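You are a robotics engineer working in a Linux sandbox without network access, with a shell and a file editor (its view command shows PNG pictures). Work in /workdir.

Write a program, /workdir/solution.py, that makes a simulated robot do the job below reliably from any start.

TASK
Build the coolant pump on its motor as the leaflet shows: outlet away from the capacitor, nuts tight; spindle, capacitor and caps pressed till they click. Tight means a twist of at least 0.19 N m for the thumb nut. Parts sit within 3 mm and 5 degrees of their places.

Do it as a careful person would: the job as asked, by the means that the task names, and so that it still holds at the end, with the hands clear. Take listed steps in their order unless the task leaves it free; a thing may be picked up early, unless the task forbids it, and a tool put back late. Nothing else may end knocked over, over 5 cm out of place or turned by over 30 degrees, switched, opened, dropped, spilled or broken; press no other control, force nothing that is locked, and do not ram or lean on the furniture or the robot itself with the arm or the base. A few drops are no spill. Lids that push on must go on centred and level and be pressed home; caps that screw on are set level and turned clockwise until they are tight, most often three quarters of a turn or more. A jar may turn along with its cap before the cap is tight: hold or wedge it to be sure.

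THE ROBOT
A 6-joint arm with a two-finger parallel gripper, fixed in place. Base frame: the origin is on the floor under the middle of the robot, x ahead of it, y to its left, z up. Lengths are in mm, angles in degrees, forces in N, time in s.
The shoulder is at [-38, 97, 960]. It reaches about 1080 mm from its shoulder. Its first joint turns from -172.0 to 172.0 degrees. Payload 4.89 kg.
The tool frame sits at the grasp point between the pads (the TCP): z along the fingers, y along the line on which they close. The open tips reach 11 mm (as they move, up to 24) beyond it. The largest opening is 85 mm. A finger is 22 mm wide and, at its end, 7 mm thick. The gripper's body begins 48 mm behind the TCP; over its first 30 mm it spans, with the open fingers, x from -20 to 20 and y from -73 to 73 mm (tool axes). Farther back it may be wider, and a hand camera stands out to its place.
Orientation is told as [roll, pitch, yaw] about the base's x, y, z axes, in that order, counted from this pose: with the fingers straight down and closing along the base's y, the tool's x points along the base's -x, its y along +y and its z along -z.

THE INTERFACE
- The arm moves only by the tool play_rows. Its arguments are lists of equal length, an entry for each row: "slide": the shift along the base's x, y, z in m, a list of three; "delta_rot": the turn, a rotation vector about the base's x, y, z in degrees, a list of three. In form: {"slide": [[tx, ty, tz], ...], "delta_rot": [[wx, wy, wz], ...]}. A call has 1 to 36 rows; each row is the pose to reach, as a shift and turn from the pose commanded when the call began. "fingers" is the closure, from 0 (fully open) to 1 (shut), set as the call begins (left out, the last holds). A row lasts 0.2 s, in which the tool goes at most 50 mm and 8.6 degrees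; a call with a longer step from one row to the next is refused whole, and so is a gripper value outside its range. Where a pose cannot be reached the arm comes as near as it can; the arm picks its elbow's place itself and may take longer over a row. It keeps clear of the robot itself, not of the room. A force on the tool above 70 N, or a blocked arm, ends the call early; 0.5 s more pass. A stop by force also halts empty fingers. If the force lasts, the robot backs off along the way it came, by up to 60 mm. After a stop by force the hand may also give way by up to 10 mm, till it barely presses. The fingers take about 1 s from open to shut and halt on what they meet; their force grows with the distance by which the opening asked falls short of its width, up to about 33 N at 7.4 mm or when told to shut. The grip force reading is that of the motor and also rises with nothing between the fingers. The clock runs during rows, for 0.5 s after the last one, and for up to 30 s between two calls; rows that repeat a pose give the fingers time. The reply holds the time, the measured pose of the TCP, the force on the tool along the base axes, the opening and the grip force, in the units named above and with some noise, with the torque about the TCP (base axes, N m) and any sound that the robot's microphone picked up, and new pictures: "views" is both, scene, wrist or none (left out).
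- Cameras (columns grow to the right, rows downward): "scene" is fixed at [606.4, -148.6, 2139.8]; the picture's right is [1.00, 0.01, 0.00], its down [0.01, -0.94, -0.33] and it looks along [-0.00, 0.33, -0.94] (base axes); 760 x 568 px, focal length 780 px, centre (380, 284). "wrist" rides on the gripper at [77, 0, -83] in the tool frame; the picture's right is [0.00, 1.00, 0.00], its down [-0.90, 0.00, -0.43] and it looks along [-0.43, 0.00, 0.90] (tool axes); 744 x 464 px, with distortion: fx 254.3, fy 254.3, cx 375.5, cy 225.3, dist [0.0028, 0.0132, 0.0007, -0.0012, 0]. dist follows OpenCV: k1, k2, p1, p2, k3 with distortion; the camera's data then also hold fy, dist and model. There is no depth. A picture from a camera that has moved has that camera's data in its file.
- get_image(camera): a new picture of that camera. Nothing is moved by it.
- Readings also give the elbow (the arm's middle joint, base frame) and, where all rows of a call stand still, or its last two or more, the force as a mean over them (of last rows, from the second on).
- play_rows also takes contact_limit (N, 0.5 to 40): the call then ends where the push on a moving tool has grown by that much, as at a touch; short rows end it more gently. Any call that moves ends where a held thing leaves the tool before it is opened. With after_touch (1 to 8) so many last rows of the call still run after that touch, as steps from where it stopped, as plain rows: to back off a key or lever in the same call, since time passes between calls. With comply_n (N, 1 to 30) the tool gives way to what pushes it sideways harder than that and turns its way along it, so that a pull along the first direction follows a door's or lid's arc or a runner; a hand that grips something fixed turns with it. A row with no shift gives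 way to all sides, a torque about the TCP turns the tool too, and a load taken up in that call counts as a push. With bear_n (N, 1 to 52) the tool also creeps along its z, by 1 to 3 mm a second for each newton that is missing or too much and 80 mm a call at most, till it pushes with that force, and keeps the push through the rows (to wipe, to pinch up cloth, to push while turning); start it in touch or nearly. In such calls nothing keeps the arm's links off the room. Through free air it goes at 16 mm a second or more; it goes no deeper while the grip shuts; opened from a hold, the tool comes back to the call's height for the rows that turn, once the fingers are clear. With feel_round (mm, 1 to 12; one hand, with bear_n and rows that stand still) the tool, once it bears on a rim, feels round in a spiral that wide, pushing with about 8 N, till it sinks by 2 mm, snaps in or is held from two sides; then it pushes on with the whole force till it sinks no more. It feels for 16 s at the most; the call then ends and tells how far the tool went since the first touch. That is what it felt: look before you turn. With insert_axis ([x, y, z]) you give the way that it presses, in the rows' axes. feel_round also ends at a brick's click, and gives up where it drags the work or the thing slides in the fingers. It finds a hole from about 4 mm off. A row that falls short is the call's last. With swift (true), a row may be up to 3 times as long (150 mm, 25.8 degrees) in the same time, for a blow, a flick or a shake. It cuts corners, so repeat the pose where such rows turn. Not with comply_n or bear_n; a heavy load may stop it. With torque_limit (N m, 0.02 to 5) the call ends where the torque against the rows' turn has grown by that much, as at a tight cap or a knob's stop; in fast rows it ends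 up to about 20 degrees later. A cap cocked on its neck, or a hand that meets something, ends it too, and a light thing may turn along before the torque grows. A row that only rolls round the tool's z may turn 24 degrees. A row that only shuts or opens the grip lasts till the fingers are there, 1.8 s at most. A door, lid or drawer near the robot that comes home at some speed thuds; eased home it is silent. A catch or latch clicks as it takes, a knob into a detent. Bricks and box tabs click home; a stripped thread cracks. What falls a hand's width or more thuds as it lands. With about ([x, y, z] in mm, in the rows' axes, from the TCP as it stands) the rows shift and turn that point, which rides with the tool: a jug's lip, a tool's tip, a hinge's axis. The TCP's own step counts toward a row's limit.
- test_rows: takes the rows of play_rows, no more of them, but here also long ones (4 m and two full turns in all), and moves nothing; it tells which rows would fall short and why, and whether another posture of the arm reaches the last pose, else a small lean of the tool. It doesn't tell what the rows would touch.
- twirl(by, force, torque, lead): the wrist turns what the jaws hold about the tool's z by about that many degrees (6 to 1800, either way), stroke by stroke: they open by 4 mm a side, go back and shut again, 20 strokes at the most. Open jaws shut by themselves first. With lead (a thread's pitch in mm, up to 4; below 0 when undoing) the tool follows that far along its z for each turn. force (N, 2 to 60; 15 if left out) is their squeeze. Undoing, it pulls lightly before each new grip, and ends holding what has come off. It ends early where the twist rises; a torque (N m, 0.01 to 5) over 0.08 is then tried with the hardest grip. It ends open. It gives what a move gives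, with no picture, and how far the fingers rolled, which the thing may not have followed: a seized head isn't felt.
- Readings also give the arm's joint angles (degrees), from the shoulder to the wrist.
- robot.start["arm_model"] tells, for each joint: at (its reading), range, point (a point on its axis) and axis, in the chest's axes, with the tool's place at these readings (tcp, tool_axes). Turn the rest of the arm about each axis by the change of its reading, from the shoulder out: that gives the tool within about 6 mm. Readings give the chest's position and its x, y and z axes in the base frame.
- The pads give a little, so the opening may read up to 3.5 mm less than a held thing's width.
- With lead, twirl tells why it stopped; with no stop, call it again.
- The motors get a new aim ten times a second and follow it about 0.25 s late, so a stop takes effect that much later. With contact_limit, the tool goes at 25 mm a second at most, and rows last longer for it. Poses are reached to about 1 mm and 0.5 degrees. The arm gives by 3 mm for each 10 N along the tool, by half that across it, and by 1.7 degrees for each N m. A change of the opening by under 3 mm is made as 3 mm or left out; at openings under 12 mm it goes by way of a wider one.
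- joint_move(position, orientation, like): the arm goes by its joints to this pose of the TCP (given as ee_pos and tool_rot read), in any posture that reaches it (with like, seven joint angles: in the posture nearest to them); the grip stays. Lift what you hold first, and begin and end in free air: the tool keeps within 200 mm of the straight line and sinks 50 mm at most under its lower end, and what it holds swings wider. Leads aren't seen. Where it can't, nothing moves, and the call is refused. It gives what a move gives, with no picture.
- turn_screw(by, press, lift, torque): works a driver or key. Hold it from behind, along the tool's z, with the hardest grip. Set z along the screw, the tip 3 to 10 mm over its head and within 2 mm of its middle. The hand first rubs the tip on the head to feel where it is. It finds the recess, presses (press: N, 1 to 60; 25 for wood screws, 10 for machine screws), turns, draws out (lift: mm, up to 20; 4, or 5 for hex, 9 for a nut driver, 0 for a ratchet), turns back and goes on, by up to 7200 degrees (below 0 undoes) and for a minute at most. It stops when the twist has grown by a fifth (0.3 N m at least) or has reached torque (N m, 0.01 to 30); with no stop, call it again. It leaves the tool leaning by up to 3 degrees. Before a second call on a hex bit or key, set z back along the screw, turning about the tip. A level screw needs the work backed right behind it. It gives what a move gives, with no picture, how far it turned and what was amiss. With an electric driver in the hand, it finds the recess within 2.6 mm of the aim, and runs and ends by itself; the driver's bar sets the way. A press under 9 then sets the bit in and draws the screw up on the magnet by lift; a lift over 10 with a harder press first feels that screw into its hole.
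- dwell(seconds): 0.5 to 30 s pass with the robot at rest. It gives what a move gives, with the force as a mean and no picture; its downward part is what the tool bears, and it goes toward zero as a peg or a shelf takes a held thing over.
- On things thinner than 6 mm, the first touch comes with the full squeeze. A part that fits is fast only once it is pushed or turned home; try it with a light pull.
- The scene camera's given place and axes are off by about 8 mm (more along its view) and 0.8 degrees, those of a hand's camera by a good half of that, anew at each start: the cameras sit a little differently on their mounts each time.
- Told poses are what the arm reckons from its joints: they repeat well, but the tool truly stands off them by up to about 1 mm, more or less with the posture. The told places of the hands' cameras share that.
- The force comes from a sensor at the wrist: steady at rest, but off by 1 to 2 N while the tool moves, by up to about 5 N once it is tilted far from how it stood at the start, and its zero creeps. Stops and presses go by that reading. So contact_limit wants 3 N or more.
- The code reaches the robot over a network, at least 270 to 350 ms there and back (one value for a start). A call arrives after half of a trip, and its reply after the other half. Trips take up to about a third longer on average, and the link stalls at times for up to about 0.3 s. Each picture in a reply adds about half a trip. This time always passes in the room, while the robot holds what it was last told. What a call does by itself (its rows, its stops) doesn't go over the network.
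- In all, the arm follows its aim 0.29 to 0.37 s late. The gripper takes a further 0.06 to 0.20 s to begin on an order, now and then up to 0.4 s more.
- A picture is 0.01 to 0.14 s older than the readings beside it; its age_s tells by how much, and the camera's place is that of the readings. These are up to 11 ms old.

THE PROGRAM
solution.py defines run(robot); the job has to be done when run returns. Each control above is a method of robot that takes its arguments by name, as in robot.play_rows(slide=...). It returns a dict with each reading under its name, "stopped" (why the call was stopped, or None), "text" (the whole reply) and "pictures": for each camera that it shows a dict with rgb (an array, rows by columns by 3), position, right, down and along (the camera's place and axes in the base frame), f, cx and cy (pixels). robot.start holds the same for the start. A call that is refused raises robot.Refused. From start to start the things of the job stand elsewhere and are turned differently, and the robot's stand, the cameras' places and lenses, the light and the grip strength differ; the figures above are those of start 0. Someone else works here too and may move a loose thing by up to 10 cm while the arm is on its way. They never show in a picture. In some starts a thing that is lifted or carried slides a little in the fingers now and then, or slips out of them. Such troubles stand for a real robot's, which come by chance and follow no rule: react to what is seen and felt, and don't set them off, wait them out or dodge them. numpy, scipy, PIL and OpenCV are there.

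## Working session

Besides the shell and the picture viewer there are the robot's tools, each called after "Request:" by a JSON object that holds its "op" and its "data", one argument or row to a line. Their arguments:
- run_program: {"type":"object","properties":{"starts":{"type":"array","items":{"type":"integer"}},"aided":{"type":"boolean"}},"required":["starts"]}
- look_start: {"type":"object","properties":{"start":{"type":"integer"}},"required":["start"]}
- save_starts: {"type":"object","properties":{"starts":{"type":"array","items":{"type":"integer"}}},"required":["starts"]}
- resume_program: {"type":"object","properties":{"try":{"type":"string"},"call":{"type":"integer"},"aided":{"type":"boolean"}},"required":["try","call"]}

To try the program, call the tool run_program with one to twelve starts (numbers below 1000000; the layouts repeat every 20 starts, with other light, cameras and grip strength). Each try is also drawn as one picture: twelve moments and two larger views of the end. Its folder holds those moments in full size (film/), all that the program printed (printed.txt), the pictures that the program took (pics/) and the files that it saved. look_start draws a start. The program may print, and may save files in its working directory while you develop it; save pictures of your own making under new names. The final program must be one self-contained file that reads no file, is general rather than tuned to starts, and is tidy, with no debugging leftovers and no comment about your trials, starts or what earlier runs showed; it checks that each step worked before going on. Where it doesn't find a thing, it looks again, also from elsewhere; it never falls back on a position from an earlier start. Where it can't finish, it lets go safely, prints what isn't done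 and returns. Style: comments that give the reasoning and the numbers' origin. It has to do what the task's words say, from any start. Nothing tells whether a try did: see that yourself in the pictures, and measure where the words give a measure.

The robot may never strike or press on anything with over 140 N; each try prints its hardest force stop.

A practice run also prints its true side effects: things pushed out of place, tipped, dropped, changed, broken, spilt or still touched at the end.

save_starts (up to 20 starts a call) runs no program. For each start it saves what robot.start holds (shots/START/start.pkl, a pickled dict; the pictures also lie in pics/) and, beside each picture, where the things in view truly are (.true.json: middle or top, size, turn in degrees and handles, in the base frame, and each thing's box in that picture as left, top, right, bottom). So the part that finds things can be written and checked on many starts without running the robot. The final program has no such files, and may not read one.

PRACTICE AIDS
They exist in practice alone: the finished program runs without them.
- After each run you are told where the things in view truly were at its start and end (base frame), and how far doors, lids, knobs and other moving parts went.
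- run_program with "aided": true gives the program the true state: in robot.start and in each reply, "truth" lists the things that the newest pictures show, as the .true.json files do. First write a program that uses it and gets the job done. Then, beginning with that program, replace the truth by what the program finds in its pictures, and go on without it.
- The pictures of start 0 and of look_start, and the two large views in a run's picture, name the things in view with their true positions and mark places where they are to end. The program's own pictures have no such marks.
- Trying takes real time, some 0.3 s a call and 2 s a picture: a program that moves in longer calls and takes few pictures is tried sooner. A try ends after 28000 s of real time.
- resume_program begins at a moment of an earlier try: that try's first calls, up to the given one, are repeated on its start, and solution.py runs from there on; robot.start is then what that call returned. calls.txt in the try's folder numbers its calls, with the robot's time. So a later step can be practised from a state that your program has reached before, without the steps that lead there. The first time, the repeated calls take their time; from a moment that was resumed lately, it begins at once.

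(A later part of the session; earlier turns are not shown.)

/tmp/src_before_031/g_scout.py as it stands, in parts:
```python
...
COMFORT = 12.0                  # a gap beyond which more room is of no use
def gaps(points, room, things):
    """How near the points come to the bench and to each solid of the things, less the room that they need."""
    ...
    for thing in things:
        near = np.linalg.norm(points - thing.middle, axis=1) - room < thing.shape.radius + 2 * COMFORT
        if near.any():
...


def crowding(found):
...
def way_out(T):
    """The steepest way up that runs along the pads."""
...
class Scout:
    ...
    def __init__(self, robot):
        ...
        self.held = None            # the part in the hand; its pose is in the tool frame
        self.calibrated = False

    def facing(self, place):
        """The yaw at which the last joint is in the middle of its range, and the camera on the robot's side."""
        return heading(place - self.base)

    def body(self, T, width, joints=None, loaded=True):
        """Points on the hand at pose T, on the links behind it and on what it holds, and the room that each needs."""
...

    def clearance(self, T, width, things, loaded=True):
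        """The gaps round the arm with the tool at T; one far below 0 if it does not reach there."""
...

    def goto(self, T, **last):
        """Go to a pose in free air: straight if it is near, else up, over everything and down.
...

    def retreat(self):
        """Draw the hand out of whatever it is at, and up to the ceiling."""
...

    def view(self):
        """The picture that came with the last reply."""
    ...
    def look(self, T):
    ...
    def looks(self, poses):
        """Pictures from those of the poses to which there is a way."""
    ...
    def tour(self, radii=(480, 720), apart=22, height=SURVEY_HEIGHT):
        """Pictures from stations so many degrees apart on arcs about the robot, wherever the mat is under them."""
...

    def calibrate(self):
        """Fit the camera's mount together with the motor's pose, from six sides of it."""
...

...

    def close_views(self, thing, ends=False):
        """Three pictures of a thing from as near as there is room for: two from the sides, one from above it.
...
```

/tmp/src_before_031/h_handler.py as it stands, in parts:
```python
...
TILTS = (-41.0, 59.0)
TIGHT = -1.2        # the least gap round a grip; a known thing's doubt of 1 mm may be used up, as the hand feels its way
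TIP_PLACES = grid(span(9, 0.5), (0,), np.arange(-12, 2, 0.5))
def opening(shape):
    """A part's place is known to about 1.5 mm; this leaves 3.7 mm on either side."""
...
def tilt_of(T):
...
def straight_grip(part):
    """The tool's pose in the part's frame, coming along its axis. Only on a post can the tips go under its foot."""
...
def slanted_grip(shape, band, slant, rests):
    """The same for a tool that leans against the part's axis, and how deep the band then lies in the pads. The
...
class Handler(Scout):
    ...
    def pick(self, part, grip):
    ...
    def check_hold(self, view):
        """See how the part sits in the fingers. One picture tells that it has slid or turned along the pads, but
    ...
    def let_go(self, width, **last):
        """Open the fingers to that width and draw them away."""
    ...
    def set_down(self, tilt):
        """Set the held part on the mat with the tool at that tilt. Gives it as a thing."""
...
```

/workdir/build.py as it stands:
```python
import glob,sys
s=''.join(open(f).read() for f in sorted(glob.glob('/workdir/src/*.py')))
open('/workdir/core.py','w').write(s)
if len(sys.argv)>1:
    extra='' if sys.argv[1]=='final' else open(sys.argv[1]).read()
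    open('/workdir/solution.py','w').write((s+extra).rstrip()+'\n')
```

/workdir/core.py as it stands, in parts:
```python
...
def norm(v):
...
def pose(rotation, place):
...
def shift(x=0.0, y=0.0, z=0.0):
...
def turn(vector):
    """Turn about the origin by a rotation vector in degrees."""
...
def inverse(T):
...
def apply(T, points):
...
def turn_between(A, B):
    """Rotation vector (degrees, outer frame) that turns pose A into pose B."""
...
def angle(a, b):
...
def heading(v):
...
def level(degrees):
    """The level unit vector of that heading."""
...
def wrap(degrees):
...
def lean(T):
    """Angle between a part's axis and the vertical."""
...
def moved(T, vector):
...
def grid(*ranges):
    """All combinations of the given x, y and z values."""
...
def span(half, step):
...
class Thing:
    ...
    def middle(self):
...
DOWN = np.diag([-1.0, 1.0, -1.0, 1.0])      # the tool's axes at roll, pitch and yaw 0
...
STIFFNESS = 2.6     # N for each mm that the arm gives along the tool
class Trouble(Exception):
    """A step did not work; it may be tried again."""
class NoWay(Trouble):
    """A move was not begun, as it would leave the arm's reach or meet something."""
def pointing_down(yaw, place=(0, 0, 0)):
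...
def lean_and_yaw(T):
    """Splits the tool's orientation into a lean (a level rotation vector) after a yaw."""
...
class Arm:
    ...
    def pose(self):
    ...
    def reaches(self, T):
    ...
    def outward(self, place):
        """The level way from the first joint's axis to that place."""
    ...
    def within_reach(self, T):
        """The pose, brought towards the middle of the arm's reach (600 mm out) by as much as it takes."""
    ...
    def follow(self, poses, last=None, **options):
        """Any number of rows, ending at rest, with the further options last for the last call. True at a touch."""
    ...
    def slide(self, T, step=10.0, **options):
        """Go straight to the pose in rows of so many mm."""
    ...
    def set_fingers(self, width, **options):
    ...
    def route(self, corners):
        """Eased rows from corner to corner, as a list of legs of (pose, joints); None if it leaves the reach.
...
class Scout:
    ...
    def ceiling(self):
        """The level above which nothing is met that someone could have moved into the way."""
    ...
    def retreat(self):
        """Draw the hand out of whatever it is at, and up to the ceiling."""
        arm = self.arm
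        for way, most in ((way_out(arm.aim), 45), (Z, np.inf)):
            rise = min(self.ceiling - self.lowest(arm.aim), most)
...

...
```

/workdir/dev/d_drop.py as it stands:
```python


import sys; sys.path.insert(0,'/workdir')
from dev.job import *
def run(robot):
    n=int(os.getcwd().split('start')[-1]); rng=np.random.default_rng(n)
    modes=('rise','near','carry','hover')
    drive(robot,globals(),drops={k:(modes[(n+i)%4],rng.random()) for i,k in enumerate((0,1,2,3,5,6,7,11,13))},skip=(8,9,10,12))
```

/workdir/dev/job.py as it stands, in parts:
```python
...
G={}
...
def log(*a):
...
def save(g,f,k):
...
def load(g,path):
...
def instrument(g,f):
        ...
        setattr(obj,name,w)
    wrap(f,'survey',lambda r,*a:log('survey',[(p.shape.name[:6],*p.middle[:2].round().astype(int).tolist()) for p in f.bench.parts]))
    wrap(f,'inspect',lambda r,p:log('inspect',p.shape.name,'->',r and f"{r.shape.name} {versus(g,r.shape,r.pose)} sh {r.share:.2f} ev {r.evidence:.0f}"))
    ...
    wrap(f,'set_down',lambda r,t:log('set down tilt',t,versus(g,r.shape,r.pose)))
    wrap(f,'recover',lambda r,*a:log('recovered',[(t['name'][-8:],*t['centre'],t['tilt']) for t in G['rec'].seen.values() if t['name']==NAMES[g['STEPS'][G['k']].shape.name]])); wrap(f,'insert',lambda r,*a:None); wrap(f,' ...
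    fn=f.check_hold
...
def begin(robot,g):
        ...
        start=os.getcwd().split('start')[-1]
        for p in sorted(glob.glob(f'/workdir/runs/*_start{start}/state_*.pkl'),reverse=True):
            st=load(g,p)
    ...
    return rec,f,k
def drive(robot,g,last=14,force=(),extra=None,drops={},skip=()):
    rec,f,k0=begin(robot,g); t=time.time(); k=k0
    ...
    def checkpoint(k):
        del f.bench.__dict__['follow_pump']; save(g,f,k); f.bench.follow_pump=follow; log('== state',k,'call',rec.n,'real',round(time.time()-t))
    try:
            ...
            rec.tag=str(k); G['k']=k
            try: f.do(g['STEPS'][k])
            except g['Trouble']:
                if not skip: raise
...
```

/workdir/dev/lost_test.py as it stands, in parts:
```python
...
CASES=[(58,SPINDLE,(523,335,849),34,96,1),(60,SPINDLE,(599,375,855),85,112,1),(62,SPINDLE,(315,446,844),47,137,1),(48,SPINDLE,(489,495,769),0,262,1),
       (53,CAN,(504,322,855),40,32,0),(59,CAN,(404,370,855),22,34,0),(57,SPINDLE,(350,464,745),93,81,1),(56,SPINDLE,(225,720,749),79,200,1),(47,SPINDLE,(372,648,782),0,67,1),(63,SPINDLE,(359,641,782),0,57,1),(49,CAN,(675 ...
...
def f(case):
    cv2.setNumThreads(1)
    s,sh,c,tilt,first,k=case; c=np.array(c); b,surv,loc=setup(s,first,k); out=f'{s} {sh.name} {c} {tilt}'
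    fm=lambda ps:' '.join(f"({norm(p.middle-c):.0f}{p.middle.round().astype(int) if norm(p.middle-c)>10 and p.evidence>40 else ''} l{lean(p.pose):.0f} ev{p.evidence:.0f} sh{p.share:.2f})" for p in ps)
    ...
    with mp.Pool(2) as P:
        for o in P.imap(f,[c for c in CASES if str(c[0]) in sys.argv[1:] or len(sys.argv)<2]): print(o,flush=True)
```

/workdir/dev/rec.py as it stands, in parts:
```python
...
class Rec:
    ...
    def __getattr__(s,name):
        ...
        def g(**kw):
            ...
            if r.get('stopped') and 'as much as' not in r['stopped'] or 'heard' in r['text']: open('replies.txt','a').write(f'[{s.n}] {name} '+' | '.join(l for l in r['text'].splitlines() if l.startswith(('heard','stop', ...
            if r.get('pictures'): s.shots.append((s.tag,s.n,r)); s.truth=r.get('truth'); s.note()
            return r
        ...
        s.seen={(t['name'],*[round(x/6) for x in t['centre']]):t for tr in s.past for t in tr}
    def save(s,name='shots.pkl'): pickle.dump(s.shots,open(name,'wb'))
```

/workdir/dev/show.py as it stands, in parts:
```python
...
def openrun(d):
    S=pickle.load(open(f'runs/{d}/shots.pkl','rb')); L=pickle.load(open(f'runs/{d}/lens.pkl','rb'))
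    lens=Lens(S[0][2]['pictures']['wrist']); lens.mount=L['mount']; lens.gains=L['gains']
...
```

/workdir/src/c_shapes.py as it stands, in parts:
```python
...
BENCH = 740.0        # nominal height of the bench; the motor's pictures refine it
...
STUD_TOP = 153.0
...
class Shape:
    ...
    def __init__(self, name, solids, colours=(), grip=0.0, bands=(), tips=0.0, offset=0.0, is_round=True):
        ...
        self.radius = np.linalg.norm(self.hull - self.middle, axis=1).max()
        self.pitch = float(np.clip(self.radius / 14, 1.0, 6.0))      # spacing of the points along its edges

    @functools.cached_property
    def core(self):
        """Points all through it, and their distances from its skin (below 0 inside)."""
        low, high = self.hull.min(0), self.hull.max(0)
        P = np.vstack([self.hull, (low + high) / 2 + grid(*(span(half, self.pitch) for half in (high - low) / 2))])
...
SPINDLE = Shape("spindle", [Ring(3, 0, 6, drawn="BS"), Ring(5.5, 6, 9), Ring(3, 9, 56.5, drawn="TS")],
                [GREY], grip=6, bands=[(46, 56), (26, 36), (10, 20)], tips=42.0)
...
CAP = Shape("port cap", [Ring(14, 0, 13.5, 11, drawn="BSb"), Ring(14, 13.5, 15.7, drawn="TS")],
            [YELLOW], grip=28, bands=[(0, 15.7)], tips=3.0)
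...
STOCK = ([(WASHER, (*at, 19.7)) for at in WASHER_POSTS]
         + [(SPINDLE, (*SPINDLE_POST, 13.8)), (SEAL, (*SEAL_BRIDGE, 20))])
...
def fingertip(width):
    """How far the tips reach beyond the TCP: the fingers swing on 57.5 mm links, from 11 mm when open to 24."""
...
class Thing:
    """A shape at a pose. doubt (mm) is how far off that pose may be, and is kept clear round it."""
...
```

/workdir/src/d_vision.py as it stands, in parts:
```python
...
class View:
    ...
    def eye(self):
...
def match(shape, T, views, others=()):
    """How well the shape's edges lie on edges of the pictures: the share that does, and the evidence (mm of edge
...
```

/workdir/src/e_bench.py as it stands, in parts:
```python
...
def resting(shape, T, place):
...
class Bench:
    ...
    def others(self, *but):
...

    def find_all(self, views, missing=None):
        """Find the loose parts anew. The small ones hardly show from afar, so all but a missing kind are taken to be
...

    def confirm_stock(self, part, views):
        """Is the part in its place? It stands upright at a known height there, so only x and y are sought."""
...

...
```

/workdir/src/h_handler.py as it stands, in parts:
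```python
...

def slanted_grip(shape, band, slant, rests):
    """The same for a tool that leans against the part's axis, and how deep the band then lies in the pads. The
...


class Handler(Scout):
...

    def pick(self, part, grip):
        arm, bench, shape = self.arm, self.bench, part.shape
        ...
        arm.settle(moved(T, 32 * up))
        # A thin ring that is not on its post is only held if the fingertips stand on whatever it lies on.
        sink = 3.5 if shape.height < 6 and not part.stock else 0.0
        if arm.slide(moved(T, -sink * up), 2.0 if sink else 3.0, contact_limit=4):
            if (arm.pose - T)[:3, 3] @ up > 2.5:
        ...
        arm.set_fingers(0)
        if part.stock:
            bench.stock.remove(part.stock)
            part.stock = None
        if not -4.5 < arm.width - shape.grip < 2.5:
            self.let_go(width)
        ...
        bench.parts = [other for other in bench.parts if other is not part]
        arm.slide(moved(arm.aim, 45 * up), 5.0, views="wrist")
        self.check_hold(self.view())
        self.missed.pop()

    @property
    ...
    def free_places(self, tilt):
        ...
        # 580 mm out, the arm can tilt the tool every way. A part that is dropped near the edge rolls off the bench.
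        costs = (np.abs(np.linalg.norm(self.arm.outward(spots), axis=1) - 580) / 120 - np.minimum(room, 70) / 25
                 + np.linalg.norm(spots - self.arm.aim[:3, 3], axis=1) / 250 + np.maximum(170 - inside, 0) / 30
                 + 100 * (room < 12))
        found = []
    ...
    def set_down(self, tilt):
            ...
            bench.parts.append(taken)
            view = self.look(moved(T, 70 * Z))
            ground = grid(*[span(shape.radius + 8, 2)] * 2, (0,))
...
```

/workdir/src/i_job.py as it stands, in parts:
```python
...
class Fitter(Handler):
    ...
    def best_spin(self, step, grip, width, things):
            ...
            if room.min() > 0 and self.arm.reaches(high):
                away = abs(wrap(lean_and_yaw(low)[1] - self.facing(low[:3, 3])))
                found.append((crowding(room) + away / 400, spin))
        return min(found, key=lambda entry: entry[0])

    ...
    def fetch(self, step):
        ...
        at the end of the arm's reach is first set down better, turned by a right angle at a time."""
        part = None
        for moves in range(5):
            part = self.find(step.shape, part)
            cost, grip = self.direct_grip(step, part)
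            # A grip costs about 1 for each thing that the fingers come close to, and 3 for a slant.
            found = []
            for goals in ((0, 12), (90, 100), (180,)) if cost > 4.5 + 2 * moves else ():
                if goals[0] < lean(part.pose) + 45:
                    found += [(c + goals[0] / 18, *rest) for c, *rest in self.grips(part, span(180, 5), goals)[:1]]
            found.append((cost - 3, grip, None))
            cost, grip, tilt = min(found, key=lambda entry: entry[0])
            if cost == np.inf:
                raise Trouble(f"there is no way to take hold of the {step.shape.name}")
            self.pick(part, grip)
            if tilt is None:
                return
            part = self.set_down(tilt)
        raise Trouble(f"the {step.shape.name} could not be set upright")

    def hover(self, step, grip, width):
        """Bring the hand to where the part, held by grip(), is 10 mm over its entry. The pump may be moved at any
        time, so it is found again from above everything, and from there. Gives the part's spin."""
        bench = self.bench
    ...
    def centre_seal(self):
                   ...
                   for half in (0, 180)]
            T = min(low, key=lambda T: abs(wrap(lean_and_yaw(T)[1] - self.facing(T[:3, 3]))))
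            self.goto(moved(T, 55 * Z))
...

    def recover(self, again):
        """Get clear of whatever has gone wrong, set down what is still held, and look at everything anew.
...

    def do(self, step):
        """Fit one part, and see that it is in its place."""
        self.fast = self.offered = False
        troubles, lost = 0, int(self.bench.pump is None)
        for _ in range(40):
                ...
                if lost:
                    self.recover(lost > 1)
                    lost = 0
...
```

```bash
cd /workdir && cat > /tmp/e1.py <<'EOF'
import sys; sys.path.insert(0,'/workdir')
from dev.ed import *
p='src/e_bench.py'
cut(p,"    def find_all(self","    def confirm_stock",'''    def stock(self):
        """The small parts that are still wanted, in their places on the parts board."""
        return [Thing(shape, self.kit.pose @ shift(*place), 2.0, stock=True)
                for shape, place in STOCK if self.kit and shape in self.wanted]

    def find_all(self, views, missing=None):
        """Find the loose parts anew. The small ones hardly show from afar, so all but a missing kind are taken to be
        in their places on the parts board until a close look says otherwise."""
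        self.parts = [part for part in self.stock() if part.shape is not missing]
        self.find_parts(views, *self.whole())

''')
p='src/c_shapes.py'
sub(p,'''        self.pitch = float(np.clip(self.radius / 14, 1.0, 6.0))      # spacing of the points along its edges
''','''        self.pitch = float(np.clip(self.radius / 14, 1.0, 6.0))      # spacing of the points along its edges
        self.thin = min(self.height, grip) <= 6     # only held if the fingertips stand on whatever it lies on

    def looks_like(self, other):
        return bool(set(self.colours) & set(other.colours))
''')
p='src/g_scout.py'
sub(p,"< thing.shape.radius + 2 * COMFORT","< thing.shape.radius + thing.doubt + 2 * COMFORT")
sub(p,'''        self.calibrated = False

''','''        self.calibrated = False
        self.overview = None        # the pictures of the last survey, as long as nothing has been handled since

''')
cut(p,"    def goto(self","    def retreat(self",'''    def lowered(self, rows, floor):
        """The rows of a way, let down towards the floor till the hand is 45 mm over the mat or 20 mm over a thing,
        with 30 mm more round the pump. The less a part falls if it slips out, the less far it rolls."""
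        pump, heights = self.bench.pump, []
        things = self.bench.others(pump) + [Thing(pump.shape, pump.pose, 30.0)]
        for P, joints in rows:
            points, room = self.body(P, self.arm.width, joints)
            heights.append(P[2, 3])
            for z in np.arange(P[2, 3] - 10, floor, -10):
                found = gaps(points + (z - P[2, 3]) * Z, room, things)
                if found[0] < 45 or found.min() < 20 or not self.arm.reaches(moved(P, (z - P[2, 3]) * Z)):
                    break
                heights[-1] = z
        # Each row stays as high as its neighbours, so that the way between them is clear too.
        poses = [moved(P, min(z - P[2, 3], 0) * Z) for (P, _), z in zip(rows, ndimage.maximum_filter1d(heights, 3))]
        return [B for A, B in zip([self.arm.aim] + poses, poses[:-1]) if norm(A - B) > 0.05] + [rows[-1][0]]

    def goto(self, T, **last):
        """Go to a pose in free air: straight if it is near, else up, over everything and down.
        Under the ceiling the hand goes slowly and stops at a touch."""
        arm, start, things = self.arm, self.arm.aim, self.bench.others()
        over = max(self.ceiling + P[2, 3] - self.lowest(P) for P in (start, T))
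        ways = [[start, T]] if norm((T - start)[:2, 3]) < 130 and norm(turn_between(start, T)) < 20 else []
        ways += [[start, *(arm.within_reach(moved(P, max(over + more - P[2, 3], 0) * Z)) for P in (start, T)), T]
                 for more in (2, 50, 100)]
        for corners in ways:
            legs = arm.route([A for A, B in zip(corners, corners[1:]) if norm(A - B) > 0.01] + [T])
            if legs is not None:
                # The first leg leads away from whatever the hand is at, and only has to come no nearer to it.
                least = [min(gaps(*self.body(start, arm.width, arm.joints), things).min() - 1, 2)] + [2] * 2
                if all(gaps(*self.body(P, arm.width, q), things).min() > gap
                       for leg, gap in zip(legs, least) for P, q in leg):
                    break
        else:
            raise NoWay("there is no clear way for the arm")
        rows, fast, slow = sum(legs, []), [], []
        for P in self.lowered(rows, min(start[2, 3], T[2, 3])) if self.held and legs[1:] else [P for P, _ in rows]:
            way = (P - (fast[-1] if fast else start))[:3, 3]
            rising = not self.held and way[2] > norm(way[:2]) - 1e-6 and P[2, 3] < over
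            (fast if not slow and (rising or self.lowest(P) > self.ceiling - 15) else slow).append(P)
        if fast or not slow:
            arm.follow(fast or [T], last=None if slow else last)
        if slow and arm.follow(slow, last=last, contact_limit=10):
            raise Trouble("the hand touched something on its way")

''')
cut(p,"    def calibrate(self","    def close_views",'''    def pump_views(self):
        """Pictures of the pump from six sides."""
        over = apply(self.bench.pump.pose, (self.bench.pump.shape.height + 56) * Z)
        poses = [shift(*over) @ turn((self.facing(over) + yaw) * Z) @ turn(tilt * Y) @ DOWN
                 for yaw, tilt in ((-95, 0), (-35, -25), (10, 25), (55, -25), (115, 0), (10, 0))]
        return self.looks(T for T in poses if self.clearance(T, self.arm.width, self.bench.large).min() > COMFORT)

    def calibrate(self):
        """Fit the camera's mount together with the motor's pose."""
        pump, mount = self.bench.pump, self.lens.mount
        for _ in range(3):
            over = apply(pump.pose, (STUD_TOP + 96) * Z)
            self.bench.follow_pump([self.look(pointing_down(self.facing(over), over))], least=0.2)
            views = self.pump_views()
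            T = refine(pump.shape, pump.pose, views, (8, 8, 2, 0, 0, 3), (12, 10, 8, 6, 4, 3, 2, 1.5, 1.5),
                       calibrate=True)
            # Each picture has to agree, or the motor was moved between two of them.
            if len(views) > 3 and min(match(pump.shape, T, [view])[0] for view in views) > 0.4:
                pump.pose, self.calibrated = T, True
                return
            self.lens.mount = mount
        raise Trouble("the camera could not be calibrated on the motor")

    def survey(self, missing):
        """Find everything anew; a part of the missing shape may be anywhere."""
        bench, views = self.bench, self.tour()
        bench.boards, bench.parts = [], []
        bench.find_pump(views, not self.calibrated)
        bench.find_boards(views)
        bench.find_leaflet(views, self.base)
        if not self.calibrated:
            self.calibrate()
            bench.find_mat(views)
            bench.find_boards(views)
            bench.find_leaflet(views, self.base)
        bench.find_all(views, missing)
        self.overview = views

''')
p='src/h_handler.py'
cut(p,"def slanted_grip(","    def pick(self",'''def slanted_grips(shape, band, slant, rests):
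    """The same for a tool that leans against the part's axis, with how deep the band then lies in the pads: first the
    deepest grip, then three that may fit where that has no room. The pads' corners stay 1.2 mm over the lowest point
    of any but a thin part, in each of the orientations in which it is to rest."""
    frame, tips = shift(0, shape.offset, np.mean(band)) @ turn(slant * Y), TIP_PLACES
    line = apply(turn(-slant * Y), np.outer(np.linspace(*band, 7) - np.mean(band), Z)) - tips[:, None]
    depth = np.minimum(11 - np.abs(line[..., 0]), line[..., 2]).clip(-1, 5).mean(1)
    corners = tips[:, None] + grid((-11, 11), np.array((-1, 1)) * (opening(shape) / 2 + 7), (0,))
    for R in rests:
        lowest = apply(R, shape.hull)[:, 2].min() + (0 if shape.thin else 1.2)
        depth[apply(R @ frame, corners)[..., 2].min(1) < lowest - 1e-6] = -np.inf
    x, _, z = tips.T
    scores = [depth + z / 50 - np.abs(x) / 50, depth + z / 50 + x / 8, depth + z / 50 - x / 8,
              np.where(depth > 0.55 * depth.max(), z - np.abs(x) / 50, -np.inf)]
    return [(frame @ shift(*tips[k]) @ shift(z=fingertip(shape.grip)) @ DOWN, depth[k])
            for k in dict.fromkeys(np.argmax(scores, 1)) if depth[k] > 0]


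class Handler(Scout):
    def __init__(self, robot):
        super().__init__(robot)
        self.grasp = None       # the held part's pose in the tool frame when the fingers closed
        self.grasp_tilt = 0.0   # the tool's tilt then; at that tilt the part can rest again
        self.missed = []        # tool poses at which a grip has failed
        self.fell = None        # the spot of the mat over which the part in hand was lost

    def inspect(self, part):
        """Look closely at a part, and put what is there in its stead. Gives that, or None."""
        bench, views = self.bench, self.close_views(part)
        # Whatever else was taken to be right there may be a second guess at the same thing.
        bench.parts = [other for other in bench.parts if other is not part
                       and norm((other.middle - part.middle)[:2]) > (3 if other.stock else 0.8 * part.shape.radius)]
        if part.stock and bench.confirm_stock(part, views):
            bench.parts.append(part)
            return part
        alike = [shape for shape in dict.fromkeys(bench.wanted) if shape.looks_like(part.shape)]
        found = bench.identify(alike, part.middle, views, bench.others())
        if not part.stock and not (found and found.sure):
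            wider = bench.identify(alike, part.middle, views, bench.others(), 30, toppled=part.shape.radius > 40)
            found = max(filter(None, [found, wider]), key=lambda thing: thing.evidence, default=None)
        if found and found.shape is CAP and abs(lean(found.pose) - 90) < 40:     # from above, its ends look alike
            bench.parts.append(found)
            ends = self.close_views(found, ends=True)
            bench.parts.remove(found)
            found = bench.identify([CAP], found.middle, ends, bench.others(), 6)
        bench.parts += [found] if found else []
        # This also finds neighbours that have come since the survey, and a part that was moved a little way.
        bench.find_parts(views, part.middle, 70 if found else 130)
        return found

    def leads(self, shape, first):
        """Things that may be a part of that shape, each place once: those that are known, and then whatever is
        turned up by ever slower searches."""
        bench, seen = self.bench, []

        def fresh(things, most):
            for _ in range(most):
                # What lies over 1020 mm out is beyond every grip.
                left = [thing for thing in things() if all(norm(thing.middle - place) > 6 for place in seen)
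                        and norm(self.arm.outward(thing.middle)) < 1020]
                if left:
                    seen.append(left[0].middle)
                    yield left[0]

        def known():
            return sorted([part for part in bench.parts + bench.stock() if part.shape is shape],
                          key=lambda part: (part is not first, not (part.sure or part.stock), part not in bench.parts,
                                            norm(part.middle - bench.pump.middle)))

        def alike(sure):
            return [part for part in bench.parts if part.shape.looks_like(shape) and not part.stock and part.sure == sure]

        def combed(views, centre, half, count):
            yield from fresh(known, 4)
            yield from fresh(bench.comb(shape, views, centre, half, count).copy, 3)

        yield from fresh(known, 6)
        if not self.overview:
            self.survey(shape)
            yield from fresh(known, 6)
        yield from fresh(lambda: alike(False), 4)
        if self.fell is not None:
            views = self.close_views(Thing(shape, resting(shape, np.eye(4), self.fell)))
            bench.find_parts(views, self.fell, 130)
            yield from combed(views, self.fell, 130, 6)
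        yield from combed(self.pump_views(), bench.pump.middle, 150, 8)
        yield from combed(self.overview, *bench.whole(), 20)
        yield from fresh(lambda: alike(True), 6)
        views = self.tour((420, 570, 720, 860), 14, BENCH + 190)
        bench.find_all(views, shape)
        yield from combed(views, *bench.whole(), 20)

    def find(self, shape, first=None):
        """A loose part of that shape, as seen from close by. One that fits the pictures badly, or at which two grips
        have failed, may be a mistake, and is only taken if there is no other."""
        doubtful = []
        for lead in self.leads(shape, first):
            part = self.inspect(lead)
            if part and part.shape is shape:
                misses = sum(norm(T[:3, 3] - part.middle) < shape.radius + 25 for T in self.missed)
                if misses < 2 and (part.sure or part.stock or lead is first):
                    return part
                doubtful.append((misses - part.evidence / shape.radius, part))
        for _, lead in sorted(doubtful, key=lambda entry: entry[0]):
            if (part := self.inspect(lead)) and part.shape is shape:
                return part
        raise Trouble(f"no {shape.name} is to be seen")

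    def grips(self, part, slants, goals):
        """The grips that leave room, as (cost, grip, tilt), the best first. At that tilt of the tool, the part
        leans by one of the goals; for a goal of None it is not set down."""
        things, shape, found = self.bench.others(part), part.shape, []
        level_spin = heading(apply(inverse(pose(part.pose[:3, :3], 0)), Z))
        bands = shape.bands[:1 if None in goals else None]
        for spin, slant, goal, band in itertools.product(level_spin + np.arange(0, 360, 12), slants, goals, bands):
            spun = turn(spin * Z)
            T = part.pose @ spun @ turn(slant * Y) @ DOWN
            tilts = [tilt_of(T)] + ([] if goal is None else [slant + goal * np.sign(tilt_of(T) - slant + 1e-6)])
            if abs(T[2, 1]) > 0.42 or min(tilts) < TILTS[0] or max(tilts) > TILTS[1]:
                continue
            rests = [part.pose @ spun] + [turn((tilt - slant) * Y) for tilt in tilts[1:]]
            straight = goal is None and slant == 0
            for grip, depth in [(straight_grip(part), 5.0)] if straight else slanted_grips(shape, band, slant, rests):
                T = part.pose @ spun @ grip
                room = self.clearance(T, opening(shape), things)
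                if room.min() > TIGHT and self.arm.reaches(moved(T, 50 * way_out(T))):
                    again = sum(norm((T - M)[:3, 3]) < 12 and angle(T[:3, 0], M[:3, 0]) < 40 for M in self.missed)
                    cost = (crowding(room) + (5 - depth) / 2 + 4 * abs(T[2, 1]) + (slant / 50) ** 2 + 2 * again
                            + sum(max(tilt / most for most in TILTS) ** 4 for tilt in tilts) + (goal or 0) % 90 / 15
                            + 2 * max(0.5 - room.min(), 0) + self.twist(T) / 400)
                    found.append((cost, spun @ grip, None if goal is None else tilts[1]))
                if not -12 < room.min() < 0.5:      # the other grips differ by no more than that
                    break
        return sorted(found, key=lambda entry: entry[0])

    def drag(self, part):
        """Where no grip has room, press on the part with the shut fingertips and draw it 40 mm into the open."""
        arm, things, found = self.arm, self.bench.others(part), []
        points = apply(part.pose, part.shape.core[0])
        top = points[np.argmax(points[:, 2] - np.linalg.norm((points - part.middle)[:, :2], axis=1) / 2)]
        for way, across in itertools.product(range(0, 360, 20), (0, 90, 180, 270)):
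            T = pointing_down(way + across, top + fingertip(0) * Z)
            if all(self.clearance(moved(T, d * level(way)), 0, things).min() > 0 for d in (0, 20, 40)):
                cost = sum(crowding(gaps(points + d * level(way), np.zeros(len(points)), things)) for d in (5, 15, 30))
                cost += max(130 - self.bench.inside(top + 40 * level(way)), 0) / 30 + self.twist(T) / 200
                found.append((cost + across % 180 / 200, way, T))
        if not found:
            raise Trouble(f"there is no way to take hold of the {part.shape.name}")
        _, way, T = min(found, key=lambda entry: entry[0])
        arm.set_fingers(0)
        self.goto(moved(T, 25 * Z))
        if arm.slide(moved(T, -6 * Z), 1.5, contact_limit=3):
            arm.slide(moved(arm.aim, -5 / STIFFNESS * Z))
            arm.slide(moved(arm.aim, 40 * level(way)), 3.0, contact_limit=15)
        self.overview, part.pose = None, moved(part.pose, 25 * level(way))
        self.retreat()
        arm.set_fingers(opening(part.shape))

''')
sub(p,'''        # A thin ring that is not on its post is only held if the fingertips stand on whatever it lies on.
        sink = 3.5 if shape.height < 6 and not part.stock else 0.0
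''','''        sink = 3.5 if shape.thin and not part.stock else 0.0
''')
sub(p,'''        if part.stock:
            bench.stock.remove(part.stock)
            part.stock = None
''','''        self.overview = None
''')
sub(p,'''        arm.slide(moved(arm.aim, 45 * up), 5.0, views="wrist")
        self.check_hold(self.view())
        self.missed.pop()
''','''        if arm.slide(moved(arm.aim, 45 * up), 5.0, last={"views": "wrist"}, contact_limit=15):
            self.let_go(width)
            raise Trouble(f"the {shape.name} is caught on something")
        self.missed.pop()
        self.check_hold(self.view())
''')
sub(p,'''        costs = (np.abs(np.linalg.norm(self.arm.outward(spots), axis=1) - 580) / 120 - np.minimum(room, 70) / 25
                 + np.linalg.norm(spots - self.arm.aim[:3, 3], axis=1) / 250 + np.maximum(170 - inside, 0) / 30
''','''        costs = (((np.linalg.norm(self.arm.outward(spots), axis=1) - 580) / 130) ** 2 - np.minimum(room, 70) / 25
                 + np.linalg.norm(spots - self.arm.aim[:3, 3], axis=1) / 250 + np.maximum(130 - inside, 0) / 30
''')
sub(p,"view = self.look(moved(T, 70 * Z))","view = self.look(moved(T, 50 * Z))")
p='src/g_scout.py'
sub(p,'''    def body(self, T,''','''    def twist(self, T):
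        """How far the tool's yaw is from that."""
        return abs(wrap(lean_and_yaw(T)[1] - self.facing(T[:3, 3])))

    def body(self, T,''')
p='src/i_job.py'
sub(p,'''                away = abs(wrap(lean_and_yaw(low)[1] - self.facing(low[:3, 3])))
                found.append((crowding(room) + away / 400, spin))
''','''                found.append((crowding(room) + self.twist(low) / 400, spin))
''')
sub(p,"T = min(low, key=lambda T: abs(wrap(lean_and_yaw(T)[1] - self.facing(T[:3, 3]))))","T = min(low, key=self.twist)")
cut(p,"        part = None\n        for moves in range(5):","    def hover(self",'''        part = None
        for moves in range(6):
            part = self.find(step.shape, part)
            cost, grip = self.direct_grip(step, part)
            # A grip costs about 1 for each thing that the fingers come close to, and 3 for a slant. The spindle
            # would not stay standing on the mat, so it is only ever laid down.
            found = [(cost - 3, grip, None)]
            rests = [(93,)] if step.shape is SPINDLE else [(0, 12), (90, 100), (180,)]
            for goals in rests if cost > 4.5 + 2 * moves else ():
                if goals[0] < lean(part.pose) + 45 or step.shape is SPINDLE:
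                    found += [(c + goals[0] / 18, *rest) for c, *rest in self.grips(part, span(180, 5), goals)[:1]]
            cost, grip, tilt = min(found, key=lambda entry: entry[0])
            if cost == np.inf:
                self.drag(part)
                continue
            self.pick(part, grip)
            if tilt is None:
                return
            part = self.set_down(tilt)
        raise Trouble(f"the {step.shape.name} could not be set upright")

''')
cut(p,"    def recover(self","    def do(self",'''    def recover(self, step, again):
        """Get clear of whatever has gone wrong, set down what is still held, and look at everything anew.
        If that has failed once, the looking comes first."""
        if not self.gripping:
            if self.held:
                self.fell = np.r_[apply(self.arm.pose @ self.held.pose, step.shape.middle)[:2], BENCH]
            self.held = None
            self.arm.set_fingers(self.arm.width + 4)
        if self.held:
            self.back_off()
            if again:
                self.survey(step.shape)
            self.set_down(self.grasp_tilt)
        self.retreat()
        self.survey(step.shape)

''')
sub(p,"self.recover(lost > 1)","self.recover(step, lost > 1)")
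sub(p,"        self.fast = self.offered = False\n        troubles","        self.fast, self.offered, self.fell, self.missed = False, False, None, []\n        troubles")
EOF
python3 /tmp/e1.py && grep -n "retreat" src/*.py
```

```text
src/g_scout.py:115:    def retreat(self):
src/h_handler.py:183:        self.retreat()
src/i_job.py:259:        self.retreat()
src/i_job.py:295:                self.retreat()
src/i_job.py:303:            self.retreat()
```

```bash
cd /workdir && cat > /tmp/e2.py <<'EOF'
import sys; sys.path.insert(0,'/workdir')
from dev.ed import *
p='src/i_job.py'
sub(p,'''        if self.held:
            self.back_off()
            if again:
                self.survey(step.shape)
            self.set_down(self.grasp_tilt)
        self.retreat()
        self.survey(step.shape)
''','''        self.retreat()
        if self.held:
            if again:
                self.survey(step.shape)
            self.set_down(self.grasp_tilt)
        self.survey(step.shape)
''')
p='src/g_scout.py'
sub(p,'''"""Draw the hand out of whatever it is at, and up to the ceiling."""''','''"""Draw the hand out of whatever it is at and, if it is empty, up to the ceiling."""''')
sub(p,"(Z, np.inf)):","(Z, 0 if self.held else np.inf)):")
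p='src/h_handler.py'
sub(p,'''contact_limit=15):
            self.let_go(width)
''','''contact_limit=25):
            arm.slide(T, 3.0, contact_limit=30)
            self.let_go(width)
''')
p='dev/rec.py'
sub(p,"s.shots.append((s.tag,s.n,r));","s.shots.append(s.n); f_=open('shots.stream','ab'); pickle.dump((s.tag,s.n,r),f_); f_.close();")
sub(p,"    def save(s,name='shots.pkl'): pickle.dump(s.shots,open(name,'wb'))",'''    def save(s): pass
def shots(d):
    import os
    if os.path.exists(f'/workdir/runs/{d}/shots.pkl'): return pickle.load(open(f'/workdir/runs/{d}/shots.pkl','rb'))
    f=open(f'/workdir/runs/{d}/shots.stream','rb'); out=[]
    while True:
        try: out.append(pickle.load(f))
        except Exception: return out''')
sub('dev/show.py',"S=pickle.load(open(f'runs/{d}/shots.pkl','rb')); L=","S=job.shots(d); L=")
p='dev/job.py'
sub(p,"log('== state',k,'call',rec.n,'real',round(time.time()-t))","log('== state',k,'call',rec.n,'real',round(time.time()-t)); pickle.dump(dict(mount=f.lens.mount,gains=f.lens.gains,holds=G['holds']),open('lens.pkl','wb'))")
sub(p,"wrap(f,'insert',lambda r,*a:None);","wrap(f,'insert',lambda r,*a:None); wrap(f,'drag',lambda r,p:log('dragged',f.arm.force)); wrap(f,'pump_views',lambda r:log('pump views')); wrap(f,'tour',lambda r,*a:log('tour',len(r)));")
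sub(p,"[(p.shape.name[:6],*p.middle[:2].round().astype(int).tolist()) for p in f.bench.parts]","' '.join(f'{p.shape.name[-7:]}{tuple(p.middle[:2].round().astype(int).tolist())}'+('' if p.sure or p.stock else '?') for p in f.bench.parts)")
EOF
python3 /tmp/e2.py && python3 build.py dev/d_drop.py && python3 -m pyflakes core.py; time python3 -m dev.mock 027_start42 45
```

```text
[11 33] tour 10
[12 36] pump d [-0.2  0.7 -0. ] -0.04 sh 0.57
[18 54] pump views
[18 54] survey  washer(221, 609)  washer(177, 649) spindle(261, 653) seal(233, 779) mething(348, 1092)? mething(1038, 449)? casing(645, 352) net can(544, 518) mpeller(432, 672) pacitor(101, 622)? ort 
[18 54] recovered [('gnet can', 544.0, 518.0, 760.0, 0)]
[22 66] inspect magnet can -> magnet can at [544.6 517.8 759.7] err [ 0.6 -0.2 -0.3] lean 0/0 sh 0.55 ev 543
[24 72] TROUBLE Trouble('the magnet can has been moved')
[37 111] tour 10
[37 111] survey  washer(221, 609)  washer(177, 649) spindle(261, 653) seal(233, 779) mething(348, 1092)? mething(1038, 449)? casing(645, 352) net can(544, 518) mpeller(432, 672) pacitor(101, 622)? ort
[37 111] recovered [('gnet can', 544.0, 518.0, 760.0, 0)]
[41 123] inspect magnet can -> magnet can at [544.6 517.8 759.7] err [ 0.6 -0.2 -0.3] lean 0/0 sh 0.55 ev 546
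magnet can: the magnet can has been moved
mock done
python3.13: No module named pyflakes

real	1m12.931s
user	1m13.853s
sys	0m1.368s
```

```bash
cd /workdir && time python3 -m dev.lost_test 47 57 53 56
```

```text
53 magnet can [504 322 855] 40
   survey 30s  near [] unsure []
   comb 77s 
   pump 55s (79[438 340 815] l82 ev48 sh0.60) (96[443 327 781] l82 ev41 sh0.62) (1 l40 ev36 sh0.43)
57 spindle [350 464 745] 93
   survey 33s  near [] unsure []
   comb 34s (4 l99 ev199 sh0.75) (421[378 884 752] l68 ev94 sh0.57) (256 l13 ev40 sh0.61)
   pump 26s (1 l86 ev108 sh0.70)
56 spindle [225 720 749] 79
   survey 31s  near [] unsure [('capacitor', np.float64(1.3))]
   comb 22s (4 l75 ev151 sh0.67) (380[ 450 1026  753] l64 ev82 sh0.55) (379 l48 ev38 sh0.47)
   pump 6s 
47 spindle [372 648 782] 0
   survey 25s  near [('spindle', 0)] unsure []
   comb 39s (111[462 587 805] l117 ev45 sh0.55)
   pump 25s (1 l0 ev36 sh0.51)
real	4m16.048s
user	7m0.860s
sys	0m2.055s
```

```bash
cd /workdir && python3 - <<'EOF'
from dev.ed import *
p='dev/lost_test.py'
sub(p,"s,sh,c,tilt,first,k=case;","s,sh,c,tilt,first,k=CASES[case];")
sub(p,"[c for c in CASES if","[i for i,c in enumerate(CASES) if")
EOF
time python3 -m dev.lost_test 47 57 53 56 60 58; cat dev/hold_test.py
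```

```text
58 spindle [523 335 849] 34
   survey 29s  near [] unsure []
   comb 37s (1 l33 ev108 sh0.65) (120 l93 ev28 sh0.46) (118 l93 ev7 sh0.64)
   pump 14s 
60 spindle [599 375 855] 85
   survey 30s  near [] unsure [('capacitor', np.float64(1.5))]
   comb 33s (8 l93 ev51 sh0.50) (546[488 901 758] l62 ev49 sh0.58) (145 l55 ev34 sh0.55) (619 l93 ev14 sh0.43)
   pump 35s (3 l93 ev66 sh0.58)
53 magnet can [504 322 855] 40
   survey 32s  near [] unsure []
   comb 80s (1 l41 ev140 sh0.37)
   pump 60s (1 l40 ev177 sh0.43) (79[438 340 815] l82 ev105 sh0.60) (96[443 327 781] l82 ev97 sh0.62) (72 l82 ev17 sh0.50)
57 spindle [350 464 745] 93
   survey 35s (6 l93 ev169 sh0.70) near [('spindle', 169)] unsure []
   comb 34s (2 l93 ev173 sh0.71) (421[378 884 752] l68 ev94 sh0.57) (256 l13 ev40 sh0.61)
   pump 26s (1 l93 ev107 sh0.70)
56 spindle [225 720 749] 79
   survey 36s (5 l74 ev155 sh0.68) near [('spindle', 155)] unsure [('capacitor', np.float64(1.3))]
   comb 26s (4 l75 ev151 sh0.67) (380[ 450 1026  753] l64 ev82 sh0.55) (379 l48 ev38 sh0.47)
   pump 7s 
47 spindle [372 648 782] 0
   survey 29s  near [] unsure []
   comb 45s (111[462 587 805] l117 ev45 sh0.55)
   pump 25s (1 l0 ev36 sh0.51)
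from dev.show import *
import multiprocessing as mp, time, collections
SH={s.name:s for s in (CAN,SPINDLE,WASHER,IMPELLER,SEAL,CASING,NUT,CAP,CAPACITOR)}
def holds(d,every=1):
    R,lens,L=openrun(d)
    for c,name,b,a in L['holds'][::every]:
        if c in R and not (d=='026_start1' and (name=='casing' or c>290)): yield c,SH[name],b,a,View(R[c],lens)
def slide_fit(shape,grasp,view,down):
    axes=view.tool[:3,:3]
    def fitted(T,spread):
        T=refine(shape,T,[view],spread,(3,2,1.5,1.5),axes); return match(shape,T,[view])[0],T
    base=fitted(view.tool@grasp,(0.6,0.2,0.3,0,0.5,1))
    pad=shift(z=fingertip(shape.grip)-4)
    poses=[view.tool@pad@turn(a*Y)@inverse(pad)@grasp for a in span(24,4)]
    sh=np.array([axes@(k*down+j*np.cross(Y,down)) for k in np.arange(-1,14,.6) for j in (-1,0,1)])
    alts=[fitted(T,(0.6,0.2,0.6,0,2,1)) for _,T in search(shape,poses,sh,[view])[:4]]
    return base,max(alts,key=lambda a:a[0])
def f(d):
    cv2.setNumThreads(1); out=[]; rng=np.random.default_rng(0)
    for c,shape,b,a,v in holds(d):
        down=unit((v.tool[:3,:3].T@-Z)*(1,0,1)); true=apply(v.tool@a,shape.middle)
        (s0,T0),(s1,T1)=slide_fit(shape,b,v,down)
        k=rng.uniform(2,8); w=rng.choice([0,0,8,-8]); pad=shift(z=fingertip(shape.grip)-4)
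        g=pad@turn(-w*Y)@inverse(pad)@shift(*(-k*down))@b
        (s2,T2),(s3,T3)=slide_fit(shape,g,v,down)
        e=lambda T:(norm(apply(T,shape.middle)-true),angle(T[:3,2],(v.tool@a)[:3,2]))
        out.append((shape.name,s0,s1-s0,*e(T1),k,w,s3-s2,*e(T3),*e(T2)))
    return out
if __name__=='__main__':
    with mp.Pool(2) as P: O=sum(P.map(f,['026_start%d'%s for s in (0,1,4,7,8,9,14)]),[])
    pickle.dump(O,open('v/holds.pkl','wb'))
    for n in SH:
        A=np.array([o[1:] for o in O if o[0]==n]); q=lambda x,p=(50,90,100):np.percentile(x,p).round(2)
        print(f'{n:13}',len(A),'share',q(A[:,0],(0,50)),'false gain',q(A[:,1]),'| true gain',q(A[:,6],(0,10,50)),'err',q(A[:,7]),'ang',q(A[:,8]))
real	6m8.554s
user	10m38.480s
sys	0m2.288s
```

```bash
cd /workdir && python3 - <<'EOF'
from dev.ed import *
p='dev/job.py'
sub(p,"drops={},skip=()):","drops={},skip=(),drags=()):")
sub(p,"            try: f.do(g['STEPS'][k])\n","""            if k in drags:
                try: f.drag(f.find(g['STEPS'][k].shape))
                except g['Trouble'] as e: log('DRAG TROUBLE',repr(e))
            try: f.do(g['STEPS'][k])
""")
sub('dev/d_drop.py',"skip=(8,9,10,12))","skip=(8,9,10,12),drags=(3,7,11,13) if n%4==0 else ())")
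EOF
python3 build.py dev/d_drop.py; python3 -c "import solution"; cp -r src bak/src_031
```

```text
(no output)
```

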